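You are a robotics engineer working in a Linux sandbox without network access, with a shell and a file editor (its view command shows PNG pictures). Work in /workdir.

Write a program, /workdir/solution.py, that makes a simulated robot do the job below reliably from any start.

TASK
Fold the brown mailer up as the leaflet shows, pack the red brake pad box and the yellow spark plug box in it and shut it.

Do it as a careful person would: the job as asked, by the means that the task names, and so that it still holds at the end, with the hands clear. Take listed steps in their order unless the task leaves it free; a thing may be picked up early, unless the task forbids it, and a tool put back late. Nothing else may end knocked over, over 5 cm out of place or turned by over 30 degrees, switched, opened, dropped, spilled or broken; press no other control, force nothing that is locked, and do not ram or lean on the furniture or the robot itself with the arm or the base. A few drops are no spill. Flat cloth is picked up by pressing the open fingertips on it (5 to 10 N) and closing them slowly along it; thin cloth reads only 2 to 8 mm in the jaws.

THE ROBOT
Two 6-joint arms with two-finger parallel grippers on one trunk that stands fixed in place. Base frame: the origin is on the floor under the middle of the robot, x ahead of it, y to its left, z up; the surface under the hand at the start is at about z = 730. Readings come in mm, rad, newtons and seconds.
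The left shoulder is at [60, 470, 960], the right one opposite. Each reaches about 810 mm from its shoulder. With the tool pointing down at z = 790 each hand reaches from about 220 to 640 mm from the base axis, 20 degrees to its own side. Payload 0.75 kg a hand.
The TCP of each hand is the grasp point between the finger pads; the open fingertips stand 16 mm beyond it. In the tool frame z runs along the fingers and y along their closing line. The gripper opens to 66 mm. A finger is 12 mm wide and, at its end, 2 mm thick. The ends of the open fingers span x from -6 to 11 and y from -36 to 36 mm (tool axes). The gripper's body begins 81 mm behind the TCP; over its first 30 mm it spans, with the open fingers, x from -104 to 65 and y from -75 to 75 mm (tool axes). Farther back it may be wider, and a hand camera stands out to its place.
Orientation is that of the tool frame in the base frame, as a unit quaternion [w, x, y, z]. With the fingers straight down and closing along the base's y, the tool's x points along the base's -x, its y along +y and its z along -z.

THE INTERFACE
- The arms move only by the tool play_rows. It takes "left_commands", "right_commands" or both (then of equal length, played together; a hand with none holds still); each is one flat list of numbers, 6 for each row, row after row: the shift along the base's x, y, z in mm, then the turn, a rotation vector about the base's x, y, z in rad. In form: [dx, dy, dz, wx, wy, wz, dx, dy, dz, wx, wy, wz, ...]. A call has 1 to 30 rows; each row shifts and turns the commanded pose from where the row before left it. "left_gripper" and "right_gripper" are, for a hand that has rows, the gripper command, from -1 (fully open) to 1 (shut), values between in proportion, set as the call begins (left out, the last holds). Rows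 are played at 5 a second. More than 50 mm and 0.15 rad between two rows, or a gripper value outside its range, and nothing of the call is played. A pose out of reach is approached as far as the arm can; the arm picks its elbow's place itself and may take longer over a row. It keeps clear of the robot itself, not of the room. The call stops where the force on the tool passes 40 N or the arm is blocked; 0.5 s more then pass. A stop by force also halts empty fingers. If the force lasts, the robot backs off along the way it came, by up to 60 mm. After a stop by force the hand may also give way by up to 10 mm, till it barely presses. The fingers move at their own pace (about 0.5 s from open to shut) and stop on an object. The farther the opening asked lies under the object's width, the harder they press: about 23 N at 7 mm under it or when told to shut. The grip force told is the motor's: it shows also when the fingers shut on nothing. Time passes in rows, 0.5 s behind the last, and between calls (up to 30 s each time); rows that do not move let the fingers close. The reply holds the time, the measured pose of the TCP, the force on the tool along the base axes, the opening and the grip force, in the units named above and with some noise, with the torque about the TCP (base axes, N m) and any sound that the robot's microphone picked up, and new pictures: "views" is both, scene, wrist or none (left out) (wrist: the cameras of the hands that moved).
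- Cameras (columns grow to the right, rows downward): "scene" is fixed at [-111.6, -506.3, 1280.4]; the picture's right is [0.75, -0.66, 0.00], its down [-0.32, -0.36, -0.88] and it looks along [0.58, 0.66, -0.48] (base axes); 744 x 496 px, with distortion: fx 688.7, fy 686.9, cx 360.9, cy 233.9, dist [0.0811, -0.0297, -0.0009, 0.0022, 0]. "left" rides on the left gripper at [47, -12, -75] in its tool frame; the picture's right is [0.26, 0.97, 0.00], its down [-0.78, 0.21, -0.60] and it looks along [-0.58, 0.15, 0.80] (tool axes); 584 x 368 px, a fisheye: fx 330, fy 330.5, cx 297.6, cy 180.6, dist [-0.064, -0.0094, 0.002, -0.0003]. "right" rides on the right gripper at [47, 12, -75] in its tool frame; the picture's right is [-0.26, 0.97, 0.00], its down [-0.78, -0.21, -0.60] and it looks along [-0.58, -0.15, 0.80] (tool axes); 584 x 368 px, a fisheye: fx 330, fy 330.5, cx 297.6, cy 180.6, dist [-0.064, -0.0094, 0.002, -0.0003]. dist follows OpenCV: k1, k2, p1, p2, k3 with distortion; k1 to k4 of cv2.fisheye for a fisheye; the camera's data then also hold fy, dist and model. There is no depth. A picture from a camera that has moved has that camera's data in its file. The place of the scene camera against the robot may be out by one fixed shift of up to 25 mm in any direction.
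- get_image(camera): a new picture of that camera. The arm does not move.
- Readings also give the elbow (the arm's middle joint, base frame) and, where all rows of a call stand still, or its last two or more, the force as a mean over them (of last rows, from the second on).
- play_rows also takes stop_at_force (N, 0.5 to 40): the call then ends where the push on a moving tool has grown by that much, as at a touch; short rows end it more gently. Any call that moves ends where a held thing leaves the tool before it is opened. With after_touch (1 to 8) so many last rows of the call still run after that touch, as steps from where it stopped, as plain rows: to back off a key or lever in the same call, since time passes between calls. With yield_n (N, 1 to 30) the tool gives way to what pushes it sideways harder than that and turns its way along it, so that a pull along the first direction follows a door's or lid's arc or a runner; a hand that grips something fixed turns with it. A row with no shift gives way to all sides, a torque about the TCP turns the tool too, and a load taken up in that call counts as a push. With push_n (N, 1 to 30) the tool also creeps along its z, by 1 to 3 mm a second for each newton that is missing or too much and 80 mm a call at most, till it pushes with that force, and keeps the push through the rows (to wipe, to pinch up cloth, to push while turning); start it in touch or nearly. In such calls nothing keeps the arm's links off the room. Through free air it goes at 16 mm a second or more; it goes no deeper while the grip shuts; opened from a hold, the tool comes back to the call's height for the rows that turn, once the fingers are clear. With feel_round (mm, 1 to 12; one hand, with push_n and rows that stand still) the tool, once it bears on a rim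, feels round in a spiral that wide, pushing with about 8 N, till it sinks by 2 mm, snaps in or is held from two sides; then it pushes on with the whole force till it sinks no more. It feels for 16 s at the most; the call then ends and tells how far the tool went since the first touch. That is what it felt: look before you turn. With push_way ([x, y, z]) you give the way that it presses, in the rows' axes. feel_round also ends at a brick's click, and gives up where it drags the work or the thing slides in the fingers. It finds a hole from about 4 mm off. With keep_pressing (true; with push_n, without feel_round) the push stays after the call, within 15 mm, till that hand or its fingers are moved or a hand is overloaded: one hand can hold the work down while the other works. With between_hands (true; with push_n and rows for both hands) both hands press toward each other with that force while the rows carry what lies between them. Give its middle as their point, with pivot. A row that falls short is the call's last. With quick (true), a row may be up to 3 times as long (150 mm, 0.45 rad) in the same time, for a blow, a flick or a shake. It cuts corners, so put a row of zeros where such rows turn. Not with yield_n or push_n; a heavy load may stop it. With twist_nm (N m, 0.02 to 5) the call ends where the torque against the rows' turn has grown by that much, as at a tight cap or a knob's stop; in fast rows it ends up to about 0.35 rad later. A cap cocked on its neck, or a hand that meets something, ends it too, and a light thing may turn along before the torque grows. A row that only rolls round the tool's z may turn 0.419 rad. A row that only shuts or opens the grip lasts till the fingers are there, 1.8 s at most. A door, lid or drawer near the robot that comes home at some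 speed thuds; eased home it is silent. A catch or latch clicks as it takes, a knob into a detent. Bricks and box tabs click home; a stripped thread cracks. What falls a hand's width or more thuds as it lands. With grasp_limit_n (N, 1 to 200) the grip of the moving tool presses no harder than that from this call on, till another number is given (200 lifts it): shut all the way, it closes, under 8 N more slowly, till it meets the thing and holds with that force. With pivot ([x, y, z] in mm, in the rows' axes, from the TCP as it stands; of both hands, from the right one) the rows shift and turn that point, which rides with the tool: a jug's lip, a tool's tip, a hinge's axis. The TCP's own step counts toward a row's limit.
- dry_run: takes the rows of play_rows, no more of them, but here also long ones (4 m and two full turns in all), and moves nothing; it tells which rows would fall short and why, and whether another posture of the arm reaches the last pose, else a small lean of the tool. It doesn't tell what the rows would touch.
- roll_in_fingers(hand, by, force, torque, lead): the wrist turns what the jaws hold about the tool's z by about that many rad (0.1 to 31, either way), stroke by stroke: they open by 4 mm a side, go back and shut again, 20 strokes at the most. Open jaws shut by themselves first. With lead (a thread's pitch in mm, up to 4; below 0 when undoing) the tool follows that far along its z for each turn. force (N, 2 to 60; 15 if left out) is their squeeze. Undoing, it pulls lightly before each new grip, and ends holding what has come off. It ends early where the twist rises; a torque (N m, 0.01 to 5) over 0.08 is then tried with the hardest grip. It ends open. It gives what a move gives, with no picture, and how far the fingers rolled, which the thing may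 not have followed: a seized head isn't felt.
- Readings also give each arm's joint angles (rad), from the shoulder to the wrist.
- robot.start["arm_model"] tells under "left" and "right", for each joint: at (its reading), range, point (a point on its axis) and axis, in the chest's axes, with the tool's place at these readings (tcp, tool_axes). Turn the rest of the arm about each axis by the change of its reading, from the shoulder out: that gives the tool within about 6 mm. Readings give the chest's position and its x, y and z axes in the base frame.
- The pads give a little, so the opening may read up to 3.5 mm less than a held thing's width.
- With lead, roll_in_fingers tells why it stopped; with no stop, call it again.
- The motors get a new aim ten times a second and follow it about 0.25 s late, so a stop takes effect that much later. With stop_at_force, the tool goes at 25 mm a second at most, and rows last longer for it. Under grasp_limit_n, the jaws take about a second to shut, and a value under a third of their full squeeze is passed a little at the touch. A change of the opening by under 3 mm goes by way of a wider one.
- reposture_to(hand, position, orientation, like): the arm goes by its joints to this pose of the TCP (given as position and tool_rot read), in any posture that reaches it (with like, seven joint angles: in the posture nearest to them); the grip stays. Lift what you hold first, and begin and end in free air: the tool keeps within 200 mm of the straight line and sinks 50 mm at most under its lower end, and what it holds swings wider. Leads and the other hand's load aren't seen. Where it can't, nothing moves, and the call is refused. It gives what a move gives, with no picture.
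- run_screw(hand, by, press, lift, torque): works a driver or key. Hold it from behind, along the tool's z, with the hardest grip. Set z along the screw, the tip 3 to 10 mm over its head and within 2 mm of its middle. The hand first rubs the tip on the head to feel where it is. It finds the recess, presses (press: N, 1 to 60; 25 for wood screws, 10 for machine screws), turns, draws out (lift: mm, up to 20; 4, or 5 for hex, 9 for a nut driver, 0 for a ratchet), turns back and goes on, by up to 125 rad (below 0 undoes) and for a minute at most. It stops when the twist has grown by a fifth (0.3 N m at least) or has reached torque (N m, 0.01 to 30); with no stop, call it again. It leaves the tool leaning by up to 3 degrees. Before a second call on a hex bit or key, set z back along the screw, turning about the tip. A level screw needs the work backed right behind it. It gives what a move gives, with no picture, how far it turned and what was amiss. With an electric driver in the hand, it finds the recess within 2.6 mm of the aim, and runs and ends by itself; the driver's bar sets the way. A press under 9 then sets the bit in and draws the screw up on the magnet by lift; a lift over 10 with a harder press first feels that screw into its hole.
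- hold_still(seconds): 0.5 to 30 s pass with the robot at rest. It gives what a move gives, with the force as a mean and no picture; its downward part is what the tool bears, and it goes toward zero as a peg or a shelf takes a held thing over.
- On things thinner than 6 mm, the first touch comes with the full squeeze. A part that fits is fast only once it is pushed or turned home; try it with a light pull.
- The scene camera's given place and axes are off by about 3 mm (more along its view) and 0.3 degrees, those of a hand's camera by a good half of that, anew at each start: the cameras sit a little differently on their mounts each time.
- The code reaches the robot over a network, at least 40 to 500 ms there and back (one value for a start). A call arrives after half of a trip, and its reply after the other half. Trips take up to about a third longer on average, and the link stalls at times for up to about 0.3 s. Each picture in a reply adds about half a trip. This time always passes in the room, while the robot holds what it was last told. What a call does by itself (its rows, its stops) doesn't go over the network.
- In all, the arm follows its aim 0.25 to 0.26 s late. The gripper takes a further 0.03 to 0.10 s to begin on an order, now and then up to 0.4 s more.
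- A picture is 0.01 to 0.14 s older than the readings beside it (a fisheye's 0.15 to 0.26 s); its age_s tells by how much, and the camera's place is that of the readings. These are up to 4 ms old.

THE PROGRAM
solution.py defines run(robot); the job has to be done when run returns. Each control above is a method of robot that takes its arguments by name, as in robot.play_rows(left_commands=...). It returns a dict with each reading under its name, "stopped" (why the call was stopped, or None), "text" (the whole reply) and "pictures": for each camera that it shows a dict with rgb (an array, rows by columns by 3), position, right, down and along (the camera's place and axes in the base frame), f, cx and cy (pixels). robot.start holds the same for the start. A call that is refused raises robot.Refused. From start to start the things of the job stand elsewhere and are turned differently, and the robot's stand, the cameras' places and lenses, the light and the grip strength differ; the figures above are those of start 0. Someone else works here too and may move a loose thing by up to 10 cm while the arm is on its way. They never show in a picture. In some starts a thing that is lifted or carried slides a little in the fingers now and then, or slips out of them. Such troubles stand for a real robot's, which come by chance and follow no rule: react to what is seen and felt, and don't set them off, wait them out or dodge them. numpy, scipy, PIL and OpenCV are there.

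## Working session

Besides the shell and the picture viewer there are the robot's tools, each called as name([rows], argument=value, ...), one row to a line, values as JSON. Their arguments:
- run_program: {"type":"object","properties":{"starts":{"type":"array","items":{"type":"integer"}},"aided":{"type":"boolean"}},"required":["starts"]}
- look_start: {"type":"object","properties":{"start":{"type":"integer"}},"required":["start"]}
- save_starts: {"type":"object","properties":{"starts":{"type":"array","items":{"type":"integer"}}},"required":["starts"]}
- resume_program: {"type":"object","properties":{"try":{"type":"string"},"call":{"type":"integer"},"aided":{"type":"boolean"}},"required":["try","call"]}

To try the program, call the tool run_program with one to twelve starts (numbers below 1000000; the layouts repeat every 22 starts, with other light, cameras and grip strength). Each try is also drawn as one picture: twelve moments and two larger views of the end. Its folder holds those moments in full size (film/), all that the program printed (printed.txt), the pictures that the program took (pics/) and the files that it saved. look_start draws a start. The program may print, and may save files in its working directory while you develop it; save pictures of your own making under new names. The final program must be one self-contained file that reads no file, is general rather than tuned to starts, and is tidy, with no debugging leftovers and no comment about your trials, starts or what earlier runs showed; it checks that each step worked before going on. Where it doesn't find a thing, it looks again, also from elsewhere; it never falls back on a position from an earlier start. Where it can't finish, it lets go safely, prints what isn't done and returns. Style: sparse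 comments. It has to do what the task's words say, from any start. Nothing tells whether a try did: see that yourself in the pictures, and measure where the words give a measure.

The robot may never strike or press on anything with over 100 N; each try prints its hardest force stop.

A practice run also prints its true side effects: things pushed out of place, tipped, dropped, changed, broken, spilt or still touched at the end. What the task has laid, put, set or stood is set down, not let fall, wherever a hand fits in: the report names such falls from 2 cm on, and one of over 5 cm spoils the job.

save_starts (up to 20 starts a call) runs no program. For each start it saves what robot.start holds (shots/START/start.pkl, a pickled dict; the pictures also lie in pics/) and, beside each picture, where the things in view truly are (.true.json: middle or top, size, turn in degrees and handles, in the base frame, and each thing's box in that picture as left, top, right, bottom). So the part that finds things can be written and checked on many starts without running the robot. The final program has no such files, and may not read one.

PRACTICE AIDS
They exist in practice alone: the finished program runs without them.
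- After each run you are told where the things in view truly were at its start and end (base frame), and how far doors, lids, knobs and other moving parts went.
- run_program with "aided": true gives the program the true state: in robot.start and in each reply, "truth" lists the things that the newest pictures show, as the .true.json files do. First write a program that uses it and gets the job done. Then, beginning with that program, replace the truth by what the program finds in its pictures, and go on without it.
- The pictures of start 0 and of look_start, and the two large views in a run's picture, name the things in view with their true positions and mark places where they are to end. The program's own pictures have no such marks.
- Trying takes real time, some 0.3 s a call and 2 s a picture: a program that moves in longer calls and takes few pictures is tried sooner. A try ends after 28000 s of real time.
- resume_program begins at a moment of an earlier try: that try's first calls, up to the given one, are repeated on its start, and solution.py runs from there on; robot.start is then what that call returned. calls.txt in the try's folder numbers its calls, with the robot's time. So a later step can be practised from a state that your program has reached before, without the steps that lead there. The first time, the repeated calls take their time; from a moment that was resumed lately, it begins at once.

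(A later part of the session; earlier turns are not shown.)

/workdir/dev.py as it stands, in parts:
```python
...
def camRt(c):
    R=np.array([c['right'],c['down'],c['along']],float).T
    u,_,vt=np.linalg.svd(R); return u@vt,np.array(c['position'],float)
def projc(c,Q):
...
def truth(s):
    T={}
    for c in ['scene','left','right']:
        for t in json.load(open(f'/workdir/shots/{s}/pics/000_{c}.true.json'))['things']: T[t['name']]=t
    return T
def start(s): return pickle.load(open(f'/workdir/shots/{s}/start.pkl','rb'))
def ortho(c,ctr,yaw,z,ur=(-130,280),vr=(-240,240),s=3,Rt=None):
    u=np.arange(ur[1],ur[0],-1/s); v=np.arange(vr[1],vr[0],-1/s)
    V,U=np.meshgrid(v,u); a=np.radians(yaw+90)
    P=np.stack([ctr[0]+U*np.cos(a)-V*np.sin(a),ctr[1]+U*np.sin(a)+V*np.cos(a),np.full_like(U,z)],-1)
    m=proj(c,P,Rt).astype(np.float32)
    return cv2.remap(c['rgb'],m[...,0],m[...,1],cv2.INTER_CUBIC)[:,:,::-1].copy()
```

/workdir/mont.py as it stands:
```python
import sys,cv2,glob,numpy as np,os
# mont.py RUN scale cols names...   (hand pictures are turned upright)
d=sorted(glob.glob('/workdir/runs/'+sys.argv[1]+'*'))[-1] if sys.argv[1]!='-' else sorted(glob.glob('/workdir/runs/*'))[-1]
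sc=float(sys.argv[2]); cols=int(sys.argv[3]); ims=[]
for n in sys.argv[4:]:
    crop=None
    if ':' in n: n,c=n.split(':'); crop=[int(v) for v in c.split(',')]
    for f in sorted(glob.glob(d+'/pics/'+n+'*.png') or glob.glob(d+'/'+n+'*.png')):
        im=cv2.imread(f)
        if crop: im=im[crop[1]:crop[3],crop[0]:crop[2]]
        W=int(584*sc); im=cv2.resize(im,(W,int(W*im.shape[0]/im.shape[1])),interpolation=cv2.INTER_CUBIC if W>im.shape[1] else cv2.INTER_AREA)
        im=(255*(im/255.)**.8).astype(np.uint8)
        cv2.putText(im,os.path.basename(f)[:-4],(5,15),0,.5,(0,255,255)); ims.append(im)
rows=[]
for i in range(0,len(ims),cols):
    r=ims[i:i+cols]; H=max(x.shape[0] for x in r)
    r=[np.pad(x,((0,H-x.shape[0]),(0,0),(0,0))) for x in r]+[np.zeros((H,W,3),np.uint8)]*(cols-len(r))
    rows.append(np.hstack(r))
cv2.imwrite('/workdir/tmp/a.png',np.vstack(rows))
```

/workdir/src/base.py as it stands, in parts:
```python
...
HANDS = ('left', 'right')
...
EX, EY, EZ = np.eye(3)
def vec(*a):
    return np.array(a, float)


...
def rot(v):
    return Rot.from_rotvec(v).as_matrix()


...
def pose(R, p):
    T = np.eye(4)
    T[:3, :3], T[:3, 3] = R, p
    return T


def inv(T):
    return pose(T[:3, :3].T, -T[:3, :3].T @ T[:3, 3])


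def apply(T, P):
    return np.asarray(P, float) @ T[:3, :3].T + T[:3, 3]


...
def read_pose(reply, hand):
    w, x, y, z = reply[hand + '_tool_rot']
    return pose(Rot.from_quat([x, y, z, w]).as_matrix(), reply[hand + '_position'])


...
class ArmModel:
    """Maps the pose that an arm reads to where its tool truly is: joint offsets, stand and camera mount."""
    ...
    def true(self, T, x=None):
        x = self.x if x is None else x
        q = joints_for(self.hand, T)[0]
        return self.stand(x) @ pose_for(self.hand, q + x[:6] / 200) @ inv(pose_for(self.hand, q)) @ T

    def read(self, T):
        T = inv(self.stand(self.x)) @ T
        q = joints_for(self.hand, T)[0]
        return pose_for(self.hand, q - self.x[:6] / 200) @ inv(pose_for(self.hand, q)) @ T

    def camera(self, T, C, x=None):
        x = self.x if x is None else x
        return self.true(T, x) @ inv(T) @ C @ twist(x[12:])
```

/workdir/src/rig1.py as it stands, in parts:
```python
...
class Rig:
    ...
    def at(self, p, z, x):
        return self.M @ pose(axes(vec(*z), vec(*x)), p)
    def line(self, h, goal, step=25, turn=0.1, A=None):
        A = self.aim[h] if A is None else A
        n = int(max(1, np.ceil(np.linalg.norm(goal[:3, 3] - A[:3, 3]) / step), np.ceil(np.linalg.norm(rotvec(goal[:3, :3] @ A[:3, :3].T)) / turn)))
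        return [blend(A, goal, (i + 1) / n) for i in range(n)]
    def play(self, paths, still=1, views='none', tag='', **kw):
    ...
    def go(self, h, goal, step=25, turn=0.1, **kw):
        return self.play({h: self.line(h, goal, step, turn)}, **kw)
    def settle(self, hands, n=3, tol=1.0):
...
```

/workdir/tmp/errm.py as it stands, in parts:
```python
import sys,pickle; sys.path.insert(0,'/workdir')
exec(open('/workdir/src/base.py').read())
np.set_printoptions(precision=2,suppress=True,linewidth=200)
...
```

View /workdir/tmp/a.png

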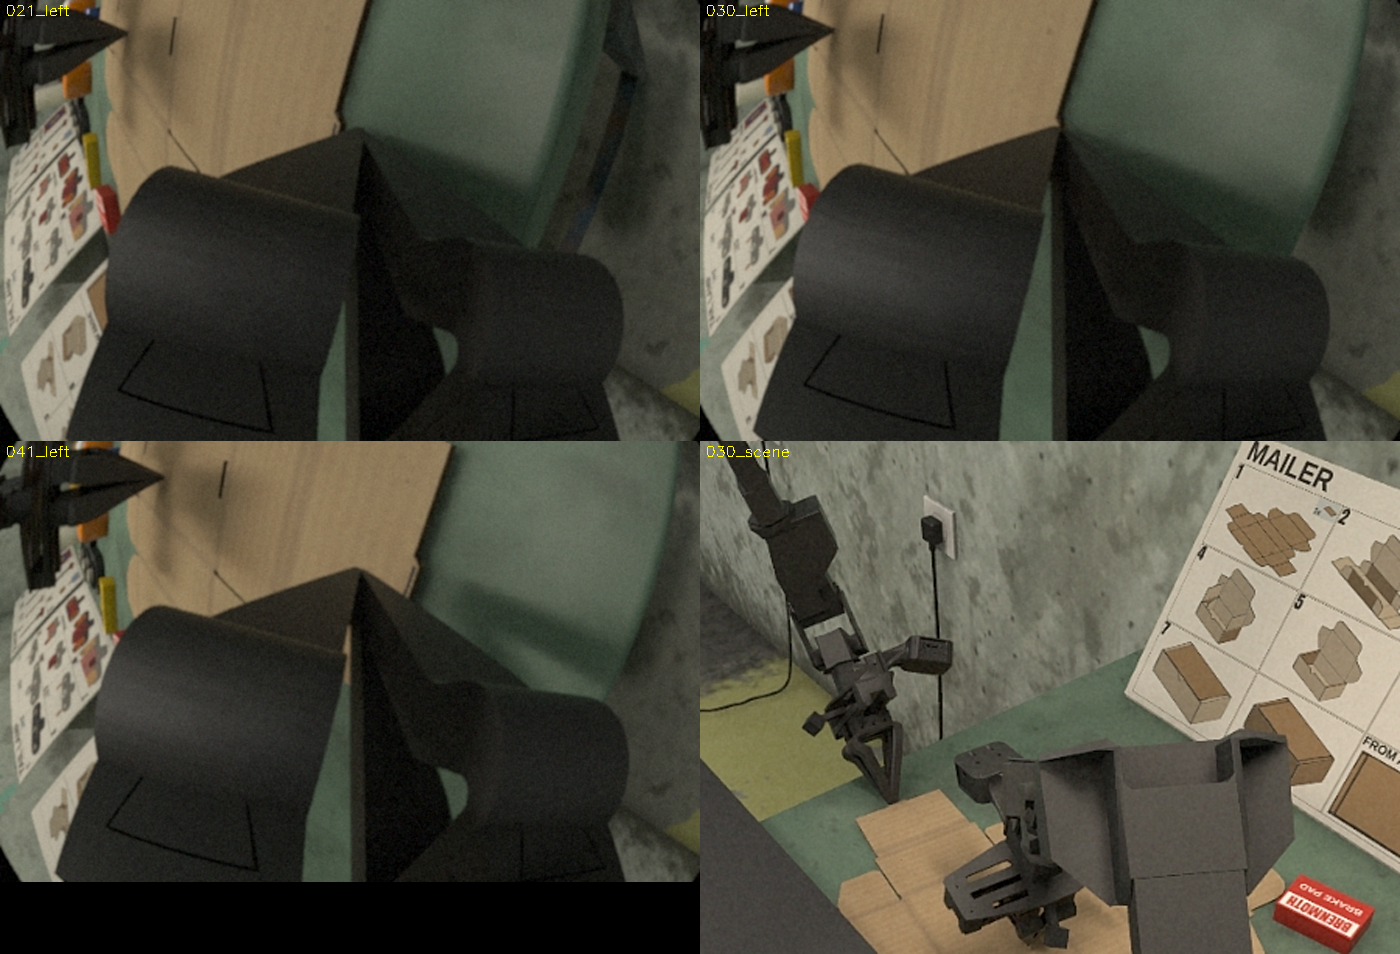

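```bash
cd /workdir; cat > src/exp.py <<'E'
START, STATE = 4, None
def job(rig):
    L, R = 'left', 'right'
    c = np.sqrt(.5)
    look = rot(rig.M[:3,:3].T@rig.M[:3,:3]@vec(0,0,0))
    rig.play({L: rig.line(L, rig.at((30, 70, 120), (0, 0, -1), (-1, 0, 0))), R: rig.line(R, rig.at((20, -130, 170), (0, .8, -.6), (0, -1, 0)))}, views='none')
    rig.go(R, rig.aim[R], views='wrist')
    rig.go(L, rig.at((30, 70, 120), (0, 0, -1), (0, 1, 0)))
    rig.go(R, rig.aim[R], views='wrist')
    rig.go(L, rig.at((30, 70, 120), (0, 0, -1), (-1, 0, 0)), left_gripper=1)
    rig.go(R, rig.aim[R], views='wrist')
    def fin(p, t, y=33):
        return rig.at(p, (0, -np.sin(t), -np.cos(t)), (-1, 0, 0)) @ pose(np.eye(3), (0, -y, 0))
    t = np.radians(55)
    rig.play({L: rig.line(L, fin((25, 226, 60), t)), R: rig.line(R, rig.at((20, 0, 90), (0, .25, -1), (0, -1, 0)))}, left_gripper=-1, right_gripper=1)
    rig.play({L: rig.line(L, fin((25, 226, 15), t)), R: rig.line(R, rig.at((20, 0, 20), (0, .25, -1), (0, -1, 0)))})
    rig.settle(HANDS, 2)
    rig.go(R, rig.at((20, 0, -10), (0, .25, -1), (0, -1, 0)), step=4, tag='press')
    for z in (6, 3, 1):
        rig.go(L, fin((25, 226, z), t), step=3, tag='down')
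    for v in range(222, 196, -4):
        rig.go(L, fin((25, v, 1), t), step=3, tag='in')
    rig.go(L, rig.aim[L], views='both')
    for z in range(4, 40, 5):
        rig.go(L, fin((25, 198-z*.5, z), t), step=3, tag='up')
    rig.go(L, rig.aim[L], views='both')
E
cat src/base.py src/rig1.py src/exp.py > solution.py
```

```text
(no output)
```

run_program(starts=[4], aided=true)

```text
start 4: the program ran to its end; ended at 53 s after 31 calls; force stops 0; side effects: mailer is still touched; mailer left inner is still touched; picture: runs/007_start4/film.png
truly, at the start (base frame, mm): brown mailer middle [306.0, 24.0, 731.0], turned -98.0 degrees; red brake pad box middle [545.0, -137.0, 741.0], turned 14.0 degrees; brown mailer inside top [310.0, 24.0, 733.0], turned -98.0 degrees; yellow spark plug box middle [524.0, -251.0, 741.0], turned 76.0 degrees; round orange lens middle [405.0, -300.0, 754.0], turned -90.0 degrees; round orange lens middle [305.0, -300.0, 754.0], turned -90.0 degrees; chrome reflector bowl middle [370.0, -385.0, 741.0], turned -90.0 degrees; blue jet kit box middle [324.0, -230.0, 739.0], turned -90.0 degrees; large white bulb middle [280.0, -417.0, 757.0], turned -90.0 degrees; brown mailer left outer wall middle [324.0, 146.0, 731.0], turned to -0.0 degrees (shut 90.0, open 0.0); brown mailer left back ear middle [400.0, 124.0, 731.0], turned to 0.0 degrees (shut 90.0, open 0.0); brown mailer back wall middle [386.0, 13.0, 731.0], turned to -0.0 degrees (shut 90.0, open 0.0); black lamp housing middle [485.0, -435.0, 744.0], turned -90.0 degrees; brown mailer left wall top middle [328.0, 178.0, 731.0], turned to -0.0 degrees (shut 90.0, open 0.0); red reflector button middle [360.0, -457.0, 737.0], turned -90.0 degrees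; brown mailer left front ear middle [244.0, 147.0, 731.0], turned to -0.0 degrees (shut 90.0, open 0.0)
truly, at the end (base frame, mm): brown mailer middle [312.0, 27.0, 731.0], turned -101.0 degrees; red brake pad box middle [545.0, -137.0, 741.0], turned 14.0 degrees; brown mailer inside top [316.0, 27.0, 733.0], turned -101.0 degrees; yellow spark plug box middle [524.0, -251.0, 741.0], turned 76.0 degrees; brown mailer left inner wall middle [345.0, 207.0, 747.0], turned to 17.7 degrees (shut 90.0, open 0.0); brown mailer back wall middle [391.0, 13.0, 731.0], turned to 0.0 degrees (shut 90.0, open 0.0); brown mailer left wall top middle [340.0, 180.0, 732.0], turned to 11.7 degrees (shut 90.0, open 0.0); brown mailer front wall middle [233.0, 42.0, 732.0], turned to 0.1 degrees (shut 90.0, open 0.0); brown mailer left outer wall middle [334.0, 148.0, 731.0], turned to -0.1 degrees (shut 90.0, open 0.0); brown mailer left back ear middle [410.0, 123.0, 731.0], turned to 0.0 degrees (shut 90.0, open 0.0); brown mailer right outer wall middle [290.0, -93.0, 731.0], turned to 0.0 degrees (shut 90.0, open 0.0); brown mailer right back ear middle [369.0, -98.0, 731.0], turned to 0.0 degrees (shut 90.0, open 0.0); brown mailer lid middle [469.0, -2.0, 732.0], turned to -0.0 degrees (shut 90.0, open 0.0); brown mailer right front ear middle [214.0, -69.0, 732.0], turned to 0.0 degrees (shut 90.0, open 0.0); brown mailer right wall top middle [284.0, -125.0, 732.0], turned to -0.0 degrees (shut 90.0, open 0.0); brown mailer left front ear middle [255.0, 152.0, 732.0], turned to 0.0 degrees (shut 90.0, open 0.0)
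truly, parts that move: brown mailer left outer wall turns from 90 (shut) to 0 (open) degrees: -0 at the start, -0.1 to 1.4 on the way, -0.1 at the end; brown mailer left back ear turns from 90 (shut) to 0 (open) degrees: 0 at the start, 0 to 0 on the way, 0 at the end; brown mailer back wall turns from 90 (shut) to 0 (open) degrees: -0 at the start, -0 to -0 on the way, 0 at the end; brown mailer left wall top turns from 90 (shut) to 0 (open) degrees: -0 at the start, -0 to 11.7 on the way, 11.7 at the end; brown mailer left front ear turns from 90 (shut) to 0 (open) degrees: -0 at the start, -0 to -0 on the way, 0 at the end; brown mailer right wall top turns from 90 (shut) to 0 (open) degrees: -0 at the start, -0 to -0 on the way, -0 at the end; brown mailer right outer wall turns from 90 (shut) to 0 (open) degrees: -0 at the start, -0 to -0 on the way, 0 at the end; brown mailer left inner wall turns from 90 (shut) to 0 (open) degrees: -0 at the start, -0 to 17.7 on the way, 17.7 at the end
```

```bash
cd /workdir; d=$(ls -d runs/* | tail -1); tail -n +10 $d/log.txt; ls $d/pics/*.png | xargs -n1 basename | tr '\n' ' '
```

```text
8  l aim [ 25.  207.1  42. ] is [ 19.2 206.7  48. ] F [-5.5  0.6  4.7] o 66.0   M[306, 24, 731] -98 t0
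8  r aim [20.  0. 20.] is [21.3 -1.1 23.9] F [0.7 1.5 3.6] o 0.0   M[306, 24, 731] -98 t0
9 settle l aim [ 25.  207.1  42. ] is [ 25.5 207.5  42.6] F [-5.3  0.5  4.8] o 66.0   M[306, 24, 731] -98 t0
9 settle r aim [20.  0. 20.] is [18.1 -3.1 15.9] F [-3.  -7.4  3.7] o 0.0   M[306, 24, 731] -98 t0
10 settle r aim [20.  0. 20.] is [19.5 -0.9 17. ] F [ -3.8 -10.3   2.5] o 0.0   M[306, 24, 731] -98 t0
11 press r aim [ 20.   0. -10.] is [22.3  4.2  4.9] F [ -2.4 -11.4  18.5] o 0.0   M[308, 28, 731] -98 t0
12 down l aim [ 25.  207.1  33. ] is [ 25.6 207.4  33.4] F [-6.4  1.3  6.5] o 66.0   M[308, 29, 731] -98 t0
13 down l aim [ 25.  207.1  30. ] is [ 25.5 207.3  30.3] F [-4.7 -0.1  4.7] o 66.0   M[308, 29, 731] -98 t0
14 down l aim [ 25.  207.1  28. ] is [ 25.7 207.7  29.2] F [-7.4  2.4  8.9] o 65.5   M[308, 29, 731] -98 t0
15 in l aim [ 25.  203.1  28. ] is [ 26.2 207.5  29.3] F [-8.4  5.2 12.3] o 65.3   M[308, 29, 731] -98 t0
16 in l aim [ 25.  199.1  28. ] is [ 28.  206.5  29.6] F [-6.   6.9 10.6] o 65.5   M[308, 29, 731] -98 t0
17 in l aim [ 25.  195.1  28. ] is [ 30.1 204.4  29.7] F [-6.4  7.2 10.2] o 65.5   M[308, 29, 731] -98 t0
18 in l aim [ 25.  191.1  28. ] is [ 31.4 201.7  29.5] F [-6.3  8.6 10.9] o 65.5   M[308, 29, 731] -98 t0
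19 in l aim [ 25.  187.1  28. ] is [ 32.1 201.   29.4] F [-8.4 12.4 13.7] o 65.5   M[309, 29, 731] -98 t0
20 in l aim [ 25.  183.1  28. ] is [ 32.3 201.   29.3] F [-9.2 16.3 15.7] o 65.3   M[309, 29, 731] -98 t0
21 in l aim [ 25.  179.1  28. ] is [ 32.7 200.9  29.3] F [-11.6  20.4  18.9] o 65.3   M[309, 29, 731] -98 t0
22  l aim [ 25.  179.1  28. ] is [ 32.8 200.8  29.3] F [-12.6  19.6  20.2] o 65.3   M[309, 29, 731] -98 t0
23 up l aim [ 25.  177.1  31. ] is [ 33.5 200.7  29. ] F [-9.  19.7 14.7] o 65.3   M[309, 29, 731] -98 t0
24 up l aim [ 25.  174.6  36. ] is [ 34.6 200.   29.5] F [-3.5 18.9  4.4] o 66.0   M[309, 29, 731] -99 t0
25 up l aim [ 25.  172.1  41. ] is [ 36.  199.6  29.5] F [ 0.5 16.8 -5.2] o 66.0   M[309, 29, 731] -99 t0
26 up l aim [ 25.  169.6  46. ] is [ 37.4 199.3  31.8] F [ 0.2 16.9 -7.9] o 66.0   M[310, 29, 731] -99 t0 lo=1
27 up l aim [ 25.  167.1  51. ] is [ 41.  197.8  39.6] F [ 2.  15.9 -6.4] o 66.0   M[311, 28, 731] -100 t0 li=5 lt=4
28 up l aim [ 25.  164.6  56. ] is [ 42.4 196.5  44.8] F [ 1.1 16.9 -3.8] o 66.0   M[311, 28, 731] -100 t0 li=8 lt=7
29 up l aim [ 25.  162.1  61. ] is [ 43.7 193.8  51.5] F [ 2.5 17.5 -2.1] o 66.0   M[312, 28, 731] -100 t0 li=12 lt=10
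30 up l aim [ 25.  159.6  66. ] is [ 43.7 191.1  57.3] F [ 0.5 17.3  0.7] o 66.0   M[312, 27, 731] -101 t0 li=17 lt=11
31  l aim [ 25.  159.6  66. ] is [ 43.8 190.9  57.6] F [-0.  16.1  1.1] o 66.0   M[312, 27, 731] -101 t0 li=17 lt=11
000_left.png 000_right.png 000_scene.png 002_right.png 005_right.png 008_right.png 029_left.png 029_scene.png 040_left.png 040_scene.png 
```

```bash
cd /workdir; python3 mont.py - 1.5 2 002_r 005_r 008_r 040_l
```

```text
(no output)
```

View /workdir/tmp/a.png

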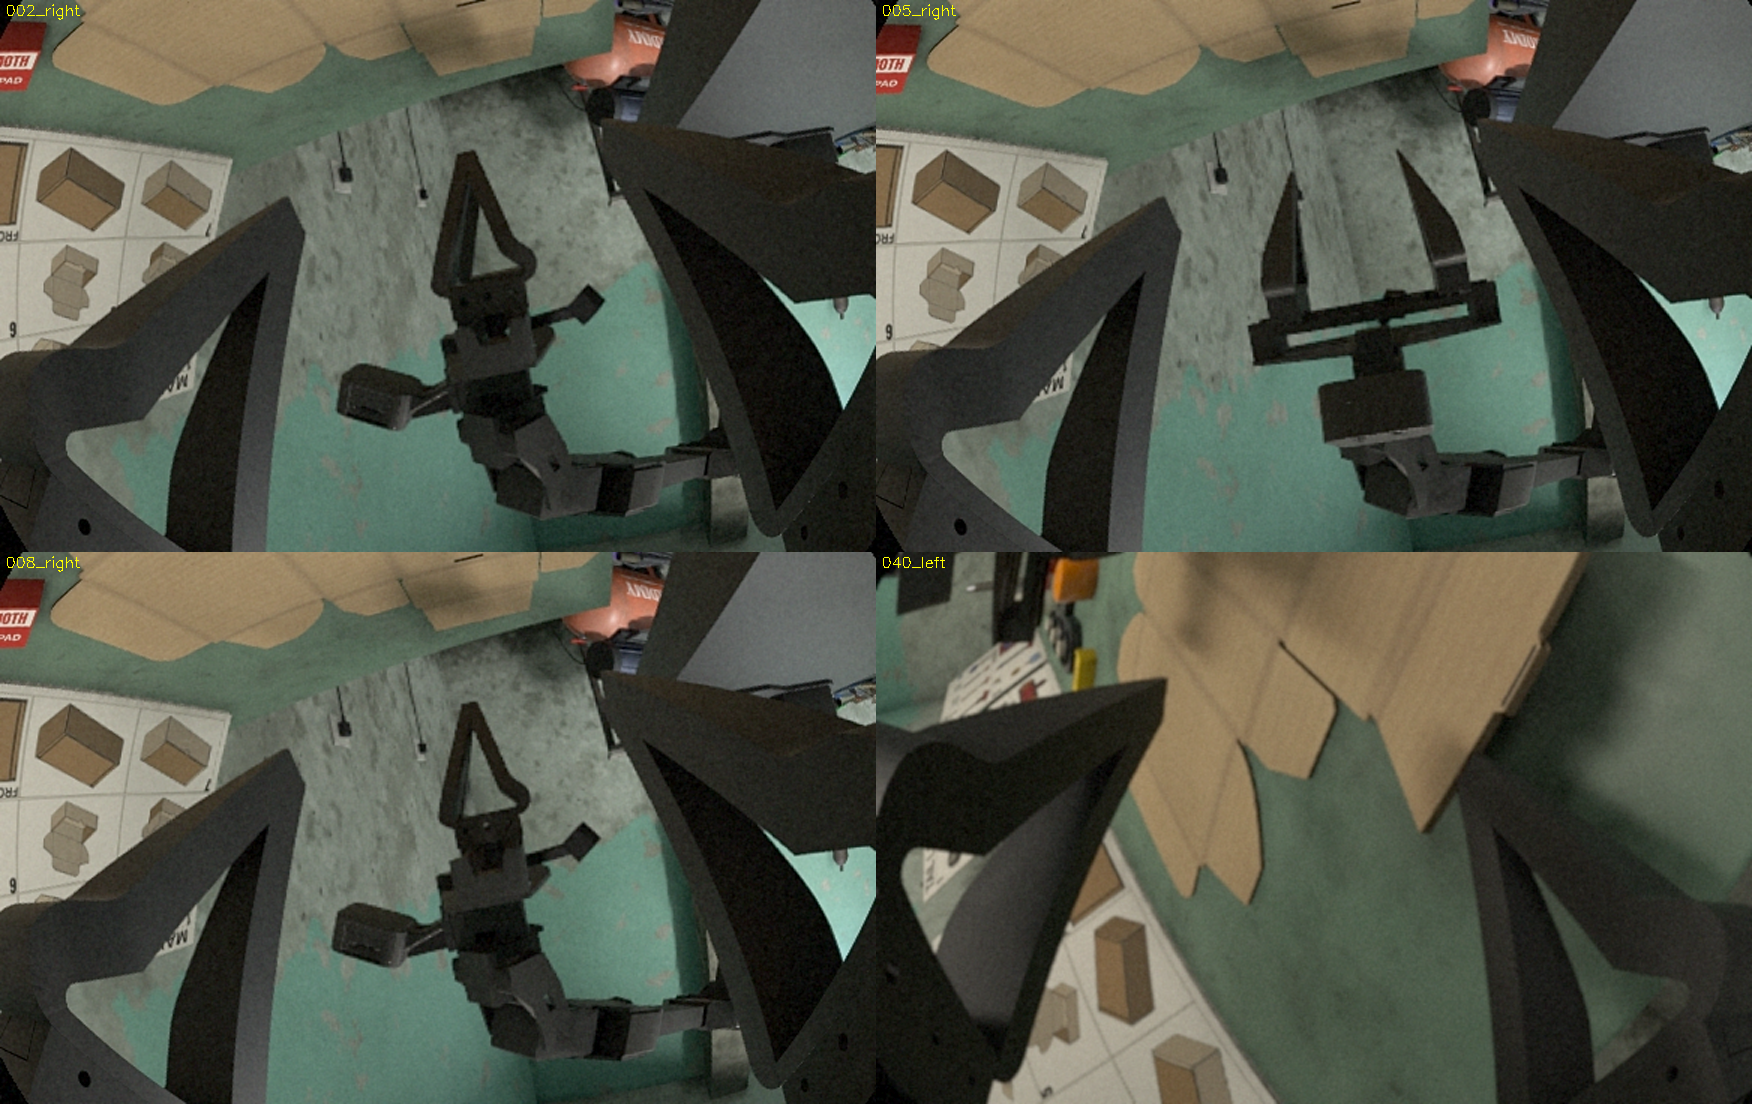

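```bash
cd /workdir; cat > tmp/g.py <<'E'
import sys,pickle,glob; sys.path.insert(0,'/workdir')
exec(open('/workdir/src/base.py').read())
from dev import projc,camRt
L=pickle.load(open('runs/007_start4/log.pkl','rb')); X=pickle.load(open('tmp/cal_4.pkl','rb'))
A={h:ArmModel(h) for h in HANDS}
for h in HANDS: A[h].x=X[h]
rs=[r for r in L[1:] if 'right' in r['pictures']]
ims=[]
for r,pl in zip((rs[2],rs[1]),('x','y')):
    c=r['pictures']['right']; C=A['right'].camera(read_pose(r,'right'),pose(*camRt(c))); T=A['left'].true(read_pose(r,'left'))
    s=3.2; a=np.arange(-130,110,1/s); z=np.arange(-210,30,1/s); Aa,Z=np.meshgrid(a,z)
    P=np.stack([Aa,0*Aa,Z] if pl=='x' else [0*Aa,Aa,Z],-1)
    m=projc(c,apply(inv(C)@T,P)).astype(np.float32); print(apply(inv(T),C[:3,3]))
    im=cv2.remap(c['rgb'][:,:,::-1].copy(),m[...,0],m[...,1],cv2.INTER_CUBIC); im=(255*(im/255.)**.55).astype(np.uint8)
    for u in range(-120,110,20):
        cv2.putText(im,str(u),(int((u+130)*s)-10,12),0,.4,(0,255,255))
        for w in range(-200,30,20): cv2.circle(im,(int((u+130)*s),int((w+210)*s)),1,(0,0,255),-1)
    for w in range(-200,30,20): cv2.putText(im,str(w),(0,int((w+210)*s)+4),0,.4,(0,255,255))
    ims.append(im)
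cv2.imwrite('tmp/a.png',np.hstack(ims))
E
python3 tmp/g.py
```

```text
[  19.20704303 -302.51145575  -58.13239349]
[-301.35016071  -16.90483097  -50.17109343]
```

View /workdir/tmp/a.png

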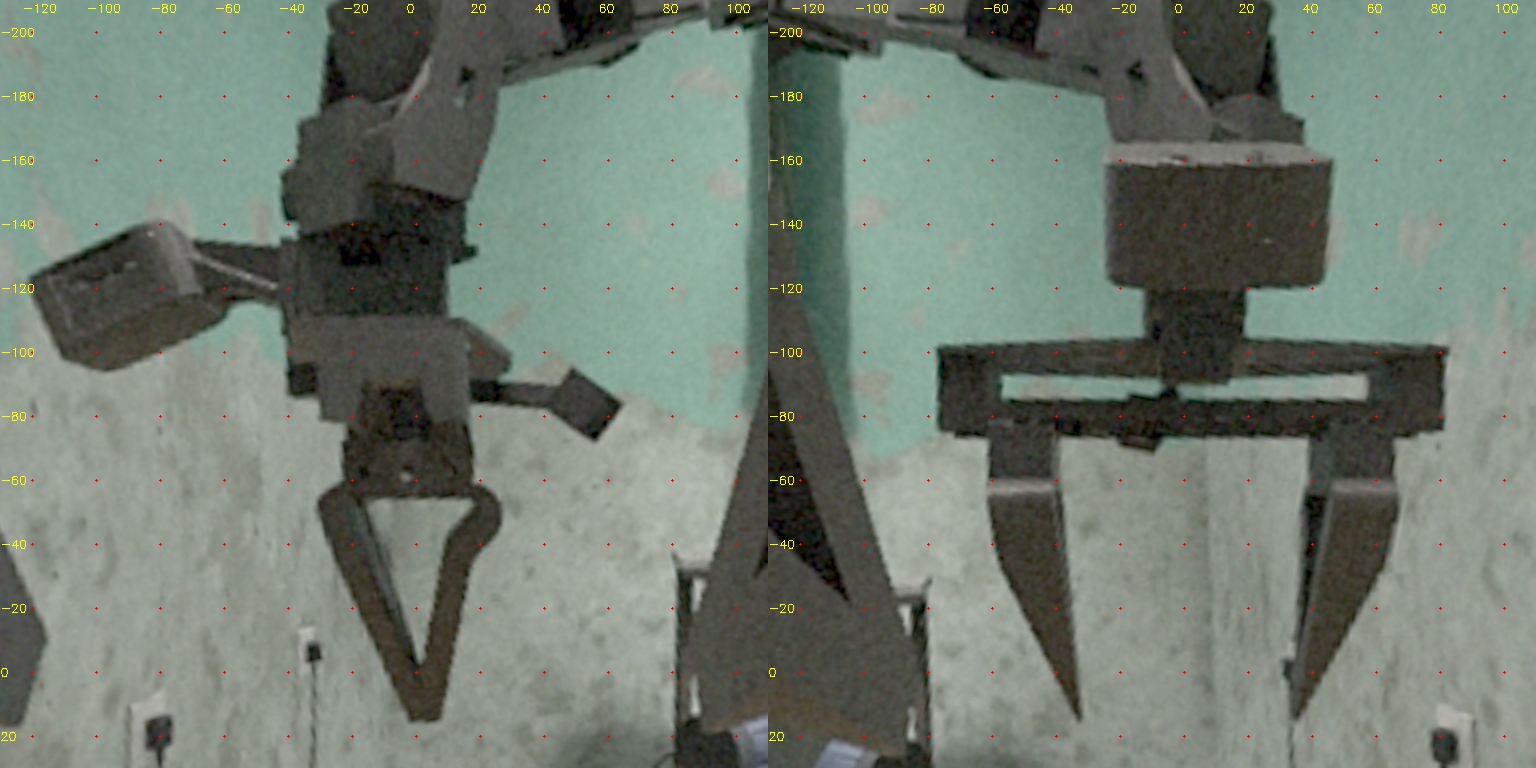

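```bash
cd /workdir; cat > tmp/lay.py <<'E'
import sys,pickle,glob; sys.path.insert(0,'/workdir')
exec(open('/workdir/src/base.py').read())
from dev import *
np.set_printoptions(precision=0,suppress=True,linewidth=200)
ims=[]
for s in range(22):
    T=truth(s); m=T['brown mailer']; M=pose(rot(EZ*np.radians(m['yaw']+90)),(*m['centre'][:2],730))
    out=[]
    for n in['red brake pad box','yellow spark plug box','blue jet kit box','round orange lens']:
        if n in T: out.append('%s %s %d'%(n[:3],apply(inv(M),T[n]['centre'])[:2],(T[n]['yaw']-m['yaw']+90)%180-90))
    print(s,m['centre'][:2],m['yaw']+90,'table',T['round orange lens']['yaw']+90 if 'round orange lens' in T else '?',*out)
    if s in(0,1,3,4,5,6,7,8,9,11,15,19):
        im=ortho(start(s)['pictures']['scene'],m['centre'],m['yaw'],732,(-200,400),(-400,330),.62); cv2.putText(im,str(s),(5,20),0,.7,(0,255,255)); ims.append(im)
cv2.imwrite('tmp/a.png',np.vstack([np.hstack(ims[i*4:i*4+4]) for i in range(3)]))
E
python3 tmp/lay.py
```

```text
0 [326.0, 69.0] -1.0 table 0.0 red [ 222. -197.] 36 yel [ 208. -297.] 26 blu [  21. -266.] 17 rou [ -15. -369.] 1
1 [354.0, 38.0] 33.0 table 0.0 red [ -30. -290.] 35 yel [  79. -264.] -52 blu [-135. -152.] -64 rou [-225. -257.] -33
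2 [372.0, 30.0] -3.0 table 0.0 red [ 183. -192.] -25 yel [ 126. -267.] 6 blu [  38. -260.] -1 rou [ 100. -325.] 3
3 [323.0, -30.0] 23.0 table 0.0 red [ 176. -193.] -90 yel [  74. -184.] 76 blu [-112. -172.] -17 rou [-122. -242.] -23
4 [306.0, 24.0] -8.0 table 0.0 red [ 259. -126.] -68 yel [ 254. -242.] -6 blu [  53. -249.] 8 rou [  44. -321.] 8
5 [373.0, 16.0] -9.0 table 0.0 red [ 250. -252.] -75 yel [ 181. -251.] -73 rou [ 138. -349.] 9
6 [251.0, 7.0] 11.0 table 0.0 red [ 195. -298.] -68 yel [  60. -284.] -6 blu [ -66. -251.] -26 rou [ -64. -351.] -11
7 [352.0, 57.0] -16.0 table 0.0 red [ 273. -138.] -60 yel [ 101. -262.] -12 blu [ -14. -277.] -4 rou [ 149. -329.] 16
8 [373.0, 20.0] 23.0 table ? red [  80. -254.] -34 yel [ -85. -220.] -17
9 [350.0, 63.0] -4.0 table 0.0 red [ 145. -235.] -2 yel [ 225. -308.] -88 rou [  80. -358.] 4
10 [343.0, 77.0] -21.0 table 0.0 red [ 274. -262.] -20 yel [ 213. -165.] -8 blu [ 120. -207.] 13 rou [ 100. -366.] 21
11 [355.0, 57.0] -7.0 table 0.0 red [ 202. -193.] -63 yel [ 176. -308.] -13 blu [ -22. -283.] 5 rou [  -6. -360.] 7
12 [328.0, -27.0] 3.0 table ? red [ 154. -220.] -88 yel [ 186. -301.] -17
13 [335.0, 69.0] 12.0 table 0.0 red [ 119. -275.] 24 yel [ -19. -308.] -11 blu [-116. -187.] -19 rou [-106. -355.] -12
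14 [358.0, -12.0] 5.0 table 0.0 red [ 203. -235.] 23 yel [  90. -260.] -59 blu [ -48. -261.] -2 rou [ -32. -336.] -5
15 [378.0, 48.0] 19.0 table 0.0 red [  92. -273.] 69 yel [  -1. -260.] 51 blu [-142. -170.] 7 rou [-182. -305.] -19
16 [353.0, 85.0] 12.0 table 0.0 red [  48. -278.] 16 yel [ 127. -366.] 66 blu [ -84. -258.] -10 rou [-127. -367.] -12
17 [315.0, 51.0] 17.0 table 0.0 red [ 106. -355.] -2 yel [ -11. -278.] -11 blu [-108. -193.] -14 rou [-112. -333.] -17
18 [366.0, 47.0] 15.0 table ? red [  69. -336.] -18 yel [ 126. -227.] -44 blu [-141. -210.] -16
19 [292.0, -18.0] -18.0 table ? red [ 234. -174.] 10 yel [ 124. -207.] 19
20 [345.0, 72.0] -19.0 table 0.0 red [ 263. -230.] 33 yel [ 251. -138.] 36 blu [  22. -289.] 53 rou [  83. -365.] 19
21 [309.0, 44.0] 7.0 table 0.0 red [ 187. -227.] -31 yel [ 156. -325.] 33 rou [  53. -353.] -7
```

View /workdir/tmp/a.png

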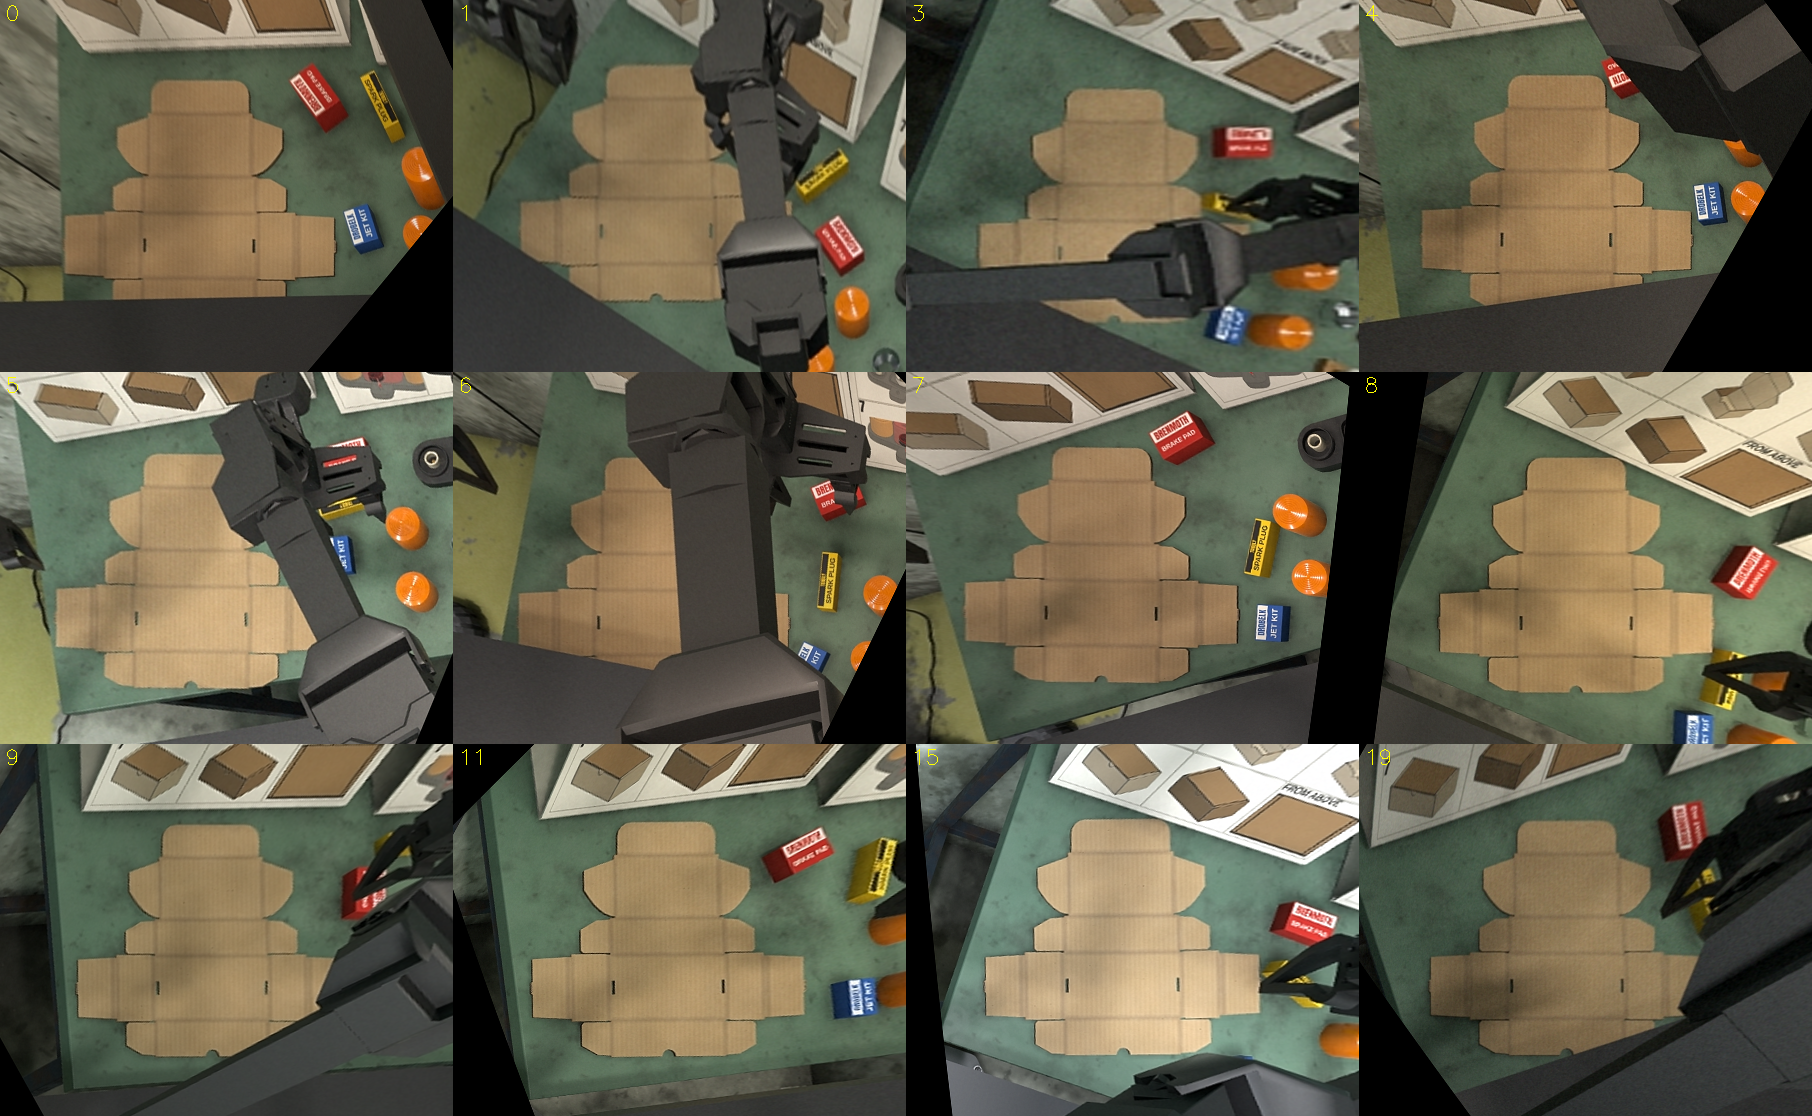

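```bash
cd /workdir; cat > src/exp.py <<'E'
START, STATE = 4, ('007_start4', 31)
def job(rig):
    L, R = 'left', 'right'
    def fin(p, t, y=33):
        return rig.at(p, (0, -np.sin(t), -np.cos(t)), (-1, 0, 0)) @ pose(np.eye(3), (0, -y, 0))
    t = np.radians(55)
    rig.go(L, fin((10, 205, 32), t), step=5, tag='ease')
    rig.go(L, fin((0, 235, 30), t), step=5, tag='off')
    rig.go(L, rig.aim[L], tag='wait', still=10)
    rig.go(L, fin((0, 235, 4), t), step=10, tag='down')
    rig.go(L, fin((0, 200, 4), t), step=6, tag='under')
    for a in (30, 60, 90, 120, 150):
        for b in (a-15, a):
            b = np.radians(b)
            rig.go(L, fin((0, 152 + 42*np.cos(b), 2 + 42*np.sin(b)), t), step=6, tag='fold%d' % a, left_gripper=-1)
        b = np.radians(max(a-70,3))
        rig.go(L, fin((0, 152 + 46*np.cos(b), 2 + 46*np.sin(b)), t), step=6, tag='back', still=4)
    rig.go(L, rig.aim[L], views='both')
E
cat src/base.py src/rig1.py src/exp.py > solution.py
```

```text
(no output)
```

resume_program(try="007_start4", call=31, aided=true)

```text
start 4: the program ran to its end; ended at 100 s after 21 calls; force stops 1, the hardest at 40 N; side effects: mailer is still touched; picture: runs/008_start4/film.png
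truly, at the start (base frame, mm): brown mailer middle [306.0, 24.0, 731.0], turned -98.0 degrees; red brake pad box middle [545.0, -137.0, 741.0], turned 14.0 degrees; brown mailer inside top [310.0, 24.0, 733.0], turned -98.0 degrees; yellow spark plug box middle [524.0, -251.0, 741.0], turned 76.0 degrees; round orange lens middle [405.0, -300.0, 754.0], turned -90.0 degrees; round orange lens middle [305.0, -300.0, 754.0], turned -90.0 degrees; chrome reflector bowl middle [370.0, -385.0, 741.0], turned -90.0 degrees; blue jet kit box middle [324.0, -230.0, 739.0], turned -90.0 degrees; large white bulb middle [280.0, -417.0, 757.0], turned -90.0 degrees; brown mailer left outer wall middle [324.0, 146.0, 731.0], turned to -0.0 degrees (shut 90.0, open 0.0); brown mailer left back ear middle [400.0, 124.0, 731.0], turned to 0.0 degrees (shut 90.0, open 0.0); brown mailer back wall middle [386.0, 13.0, 731.0], turned to -0.0 degrees (shut 90.0, open 0.0); black lamp housing middle [485.0, -435.0, 744.0], turned -90.0 degrees; brown mailer left wall top middle [328.0, 178.0, 731.0], turned to -0.0 degrees (shut 90.0, open 0.0); red reflector button middle [360.0, -457.0, 737.0], turned -90.0 degrees; brown mailer left front ear middle [244.0, 147.0, 731.0], turned to -0.0 degrees (shut 90.0, open 0.0)
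truly, at the end (base frame, mm): brown mailer middle [317.0, 19.0, 731.0], turned -102.0 degrees; red brake pad box middle [546.0, -144.0, 741.0], turned 13.0 degrees; brown mailer inside top [321.0, 18.0, 733.0], turned -102.0 degrees; yellow spark plug box middle [524.0, -251.0, 741.0], turned 76.0 degrees; brown mailer left inner wall middle [357.0, 200.0, 733.0], turned to 4.5 degrees (shut 90.0, open 0.0); brown mailer back wall middle [396.0, 1.0, 731.0], turned to -0.0 degrees (shut 90.0, open 0.0); brown mailer left wall top middle [351.0, 170.0, 732.0], turned to -1.6 degrees (shut 90.0, open 0.0); brown mailer front wall middle [239.0, 36.0, 732.0], turned to 0.2 degrees (shut 90.0, open 0.0); brown mailer left outer wall middle [344.0, 138.0, 732.0], turned to 0.2 degrees (shut 90.0, open 0.0); brown mailer left back ear middle [419.0, 111.0, 732.0], turned to 0.2 degrees (shut 90.0, open 0.0); brown mailer right outer wall middle [291.0, -101.0, 732.0], turned to 0.1 degrees (shut 90.0, open 0.0); brown mailer right back ear middle [370.0, -108.0, 732.0], turned to 0.1 degrees (shut 90.0, open 0.0); brown mailer left front ear middle [264.0, 145.0, 732.0], turned to 0.2 degrees (shut 90.0, open 0.0); brown mailer lid middle [473.0, -16.0, 732.0], turned to 0.1 degrees (shut 90.0, open 0.0); brown mailer right front ear middle [216.0, -74.0, 732.0], turned to 0.1 degrees (shut 90.0, open 0.0); brown mailer right wall top middle [284.0, -133.0, 732.0], turned to -0.0 degrees (shut 90.0, open 0.0)
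truly, parts that move: brown mailer left outer wall turns from 90 (shut) to 0 (open) degrees: -0 at the start, -0.1 to 7.4 on the way, 0.2 at the end; brown mailer left back ear turns from 90 (shut) to 0 (open) degrees: 0 at the start, 0 to 0.2 on the way, 0.2 at the end; brown mailer back wall turns from 90 (shut) to 0 (open) degrees: -0 at the start, -0 to 0.1 on the way, -0 at the end; brown mailer left wall top turns from 90 (shut) to 0 (open) degrees: -0 at the start, -2.6 to 11.7 on the way, -1.6 at the end; brown mailer left front ear turns from 90 (shut) to 0 (open) degrees: -0 at the start, -0 to 0.2 on the way, 0.2 at the end; brown mailer right wall top turns from 90 (shut) to 0 (open) degrees: -0 at the start, -0 to -0 on the way, -0 at the end; brown mailer right outer wall turns from 90 (shut) to 0 (open) degrees: -0 at the start, -0 to 0.4 on the way, 0.1 at the end; brown mailer left inner wall turns from 90 (shut) to 0 (open) degrees: -0 at the start, -0 to 21.8 on the way, 4.5 at the end
```

```bash
cd /workdir; d=$(ls -d runs/* | tail -1); cat $d/log.txt; ls $d/pics/*.png | xargs -n1 basename | tr '\n' ' '
```

```text
32 ease l aim [ 10.  186.1  59. ] is [ 12.  185.8  58.3] F [-5.5 -0.8  3.8] o 66.0   M[312, 28, 731] -100 t0 li=3 lt=-1
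33 off l aim [  0.  216.1  57. ] is [  6.1 215.4  54.4] F [ 3.  -0.4 -1.1] o 66.0   M[312, 28, 731] -100 t0 li=3 lt=-1
34 wait l aim [  0.  216.1  57. ] is [  5.6 215.5  54.3] F [ 3.1 -1.1 -0.8] o 66.0   M[312, 28, 731] -100 t0 li=3 lt=-1
35 down l aim [  0.  216.1  31. ] is [  1.2 215.7  32. ] F [-5.9 -0.   4.4] o 66.0   M[312, 28, 731] -100 t0 li=3 lt=-1
36 under l aim [  0.  181.1  31. ] is [  5.  198.9  29.4] F [-7.8 12.7  6.6] o 66.0   M[313, 28, 731] -100 t0 li=2 lt=-2
37 fold30 l aim [  0.  173.6  39.9] is [  6.  198.9  29.3] F [-2.8 15.4 -5.3] o 66.0   M[313, 28, 731] -100 t0 li=2 lt=-2
38 fold30 l aim [  0.  169.4  50. ] is [ 11.5 196.7  40.4] F [ 2.1 15.2 -6.6] o 66.0   M[314, 26, 731] -101 t0 li=8 lt=1
39 back l aim [  0.  179.   31.4] is [ 10.5 197.4  31.3] F [-4.8 11.8  4.5] o 66.0   M[314, 26, 731] -101 t0 li=3 lt=-1
40 fold60 l aim [  0.  162.8  58.7] is [ 15.7 193.5  49.9] F [-0.7 17.1 -1.6] o 66.0   M[315, 26, 731] -102 t0 li=14 lt=5
41 fold60 l aim [  0.  154.1  65.4] is [ 17.5 189.4  58.8] F [-2.9 21.5  3.5] o 66.0   M[316, 25, 731] -103 t0 li=21 lt=7
42 back l aim [  0.  179.   31.4] is [ 12.8 196.6  31.6] F [-3.7  8.9  6. ] o 66.0   M[315, 25, 731] -102 t0 li=3 lt=-1
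43 fold90 l aim [  0.  143.9  69.6] is [ 19.  189.4  50.7] F [-0.2 -0.4  4.1] o 66.0 stopped in row 8 (right hand): the force on the tool passed its limit at 40 N (the readings are from after the stop); the commanded pose is now the measured one  M[316, 18, 731] -102 t0 li=6
44 fold90 l aim [  0.  133.1  71. ] is [ 17.6 180.4  50.3] F [-1.5  1.2  2.4] o 66.0   M[317, 18, 731] -102 t0 li=6
45 back l aim [  0.  176.3  44.8] is [ 16.7 215.9  29. ] F [-6.  -4.  10.5] o 65.1   M[317, 18, 731] -102 t0 li=6
46 fold120 l aim [  0.  122.2  69.6] is [ 16.1 171.5  42.3] F [ 3.9  1.4 -7.9] o 66.0   M[317, 18, 731] -102 t0 li=9 lt=3 lo=5
47 fold120 l aim [  0.  112.1  65.4] is [ 16.7 161.2  43.1] F [-2.7  2.7  1.2] o 66.0   M[317, 18, 732] -102 t0 li=10 lt=4 lo=7
48 back l aim [  0.  162.6  64.3] is [ 19.6 209.   42.1] F [ 4.3 -0.5 -3.6] o 66.0   M[317, 18, 731] -102 t0 li=7 lt=1 lo=0
49 fold150 l aim [  0.  103.4  58.7] is [ 17.2 151.8  39.3] F [-5.4  2.3  4.9] o 66.0   M[317, 18, 731] -102 t0 li=7 lt=1 lo=0
50 fold150 l aim [ 0.  96.7 50. ] is [ 17.7 145.3  32.4] F [-4.7  2.3  6.8] o 65.8   M[317, 18, 732] -102 t0 lt=-2 li=2
51 back l aim [  0.  141.1  74.3] is [ 17.2 187.3  48.5] F [ 6.5 -1.3 -8.6] o 66.0   M[317, 19, 731] -102 t0 li=4 lt=-1
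52  l aim [  0.  141.1  74.3] is [ 17.1 187.3  48.6] F [ 6.5 -0.9 -7.4] o 66.0   M[317, 19, 731] -102 t0 li=4 lt=-1
041_left.png 041_scene.png 068_left.png 068_scene.png 
```

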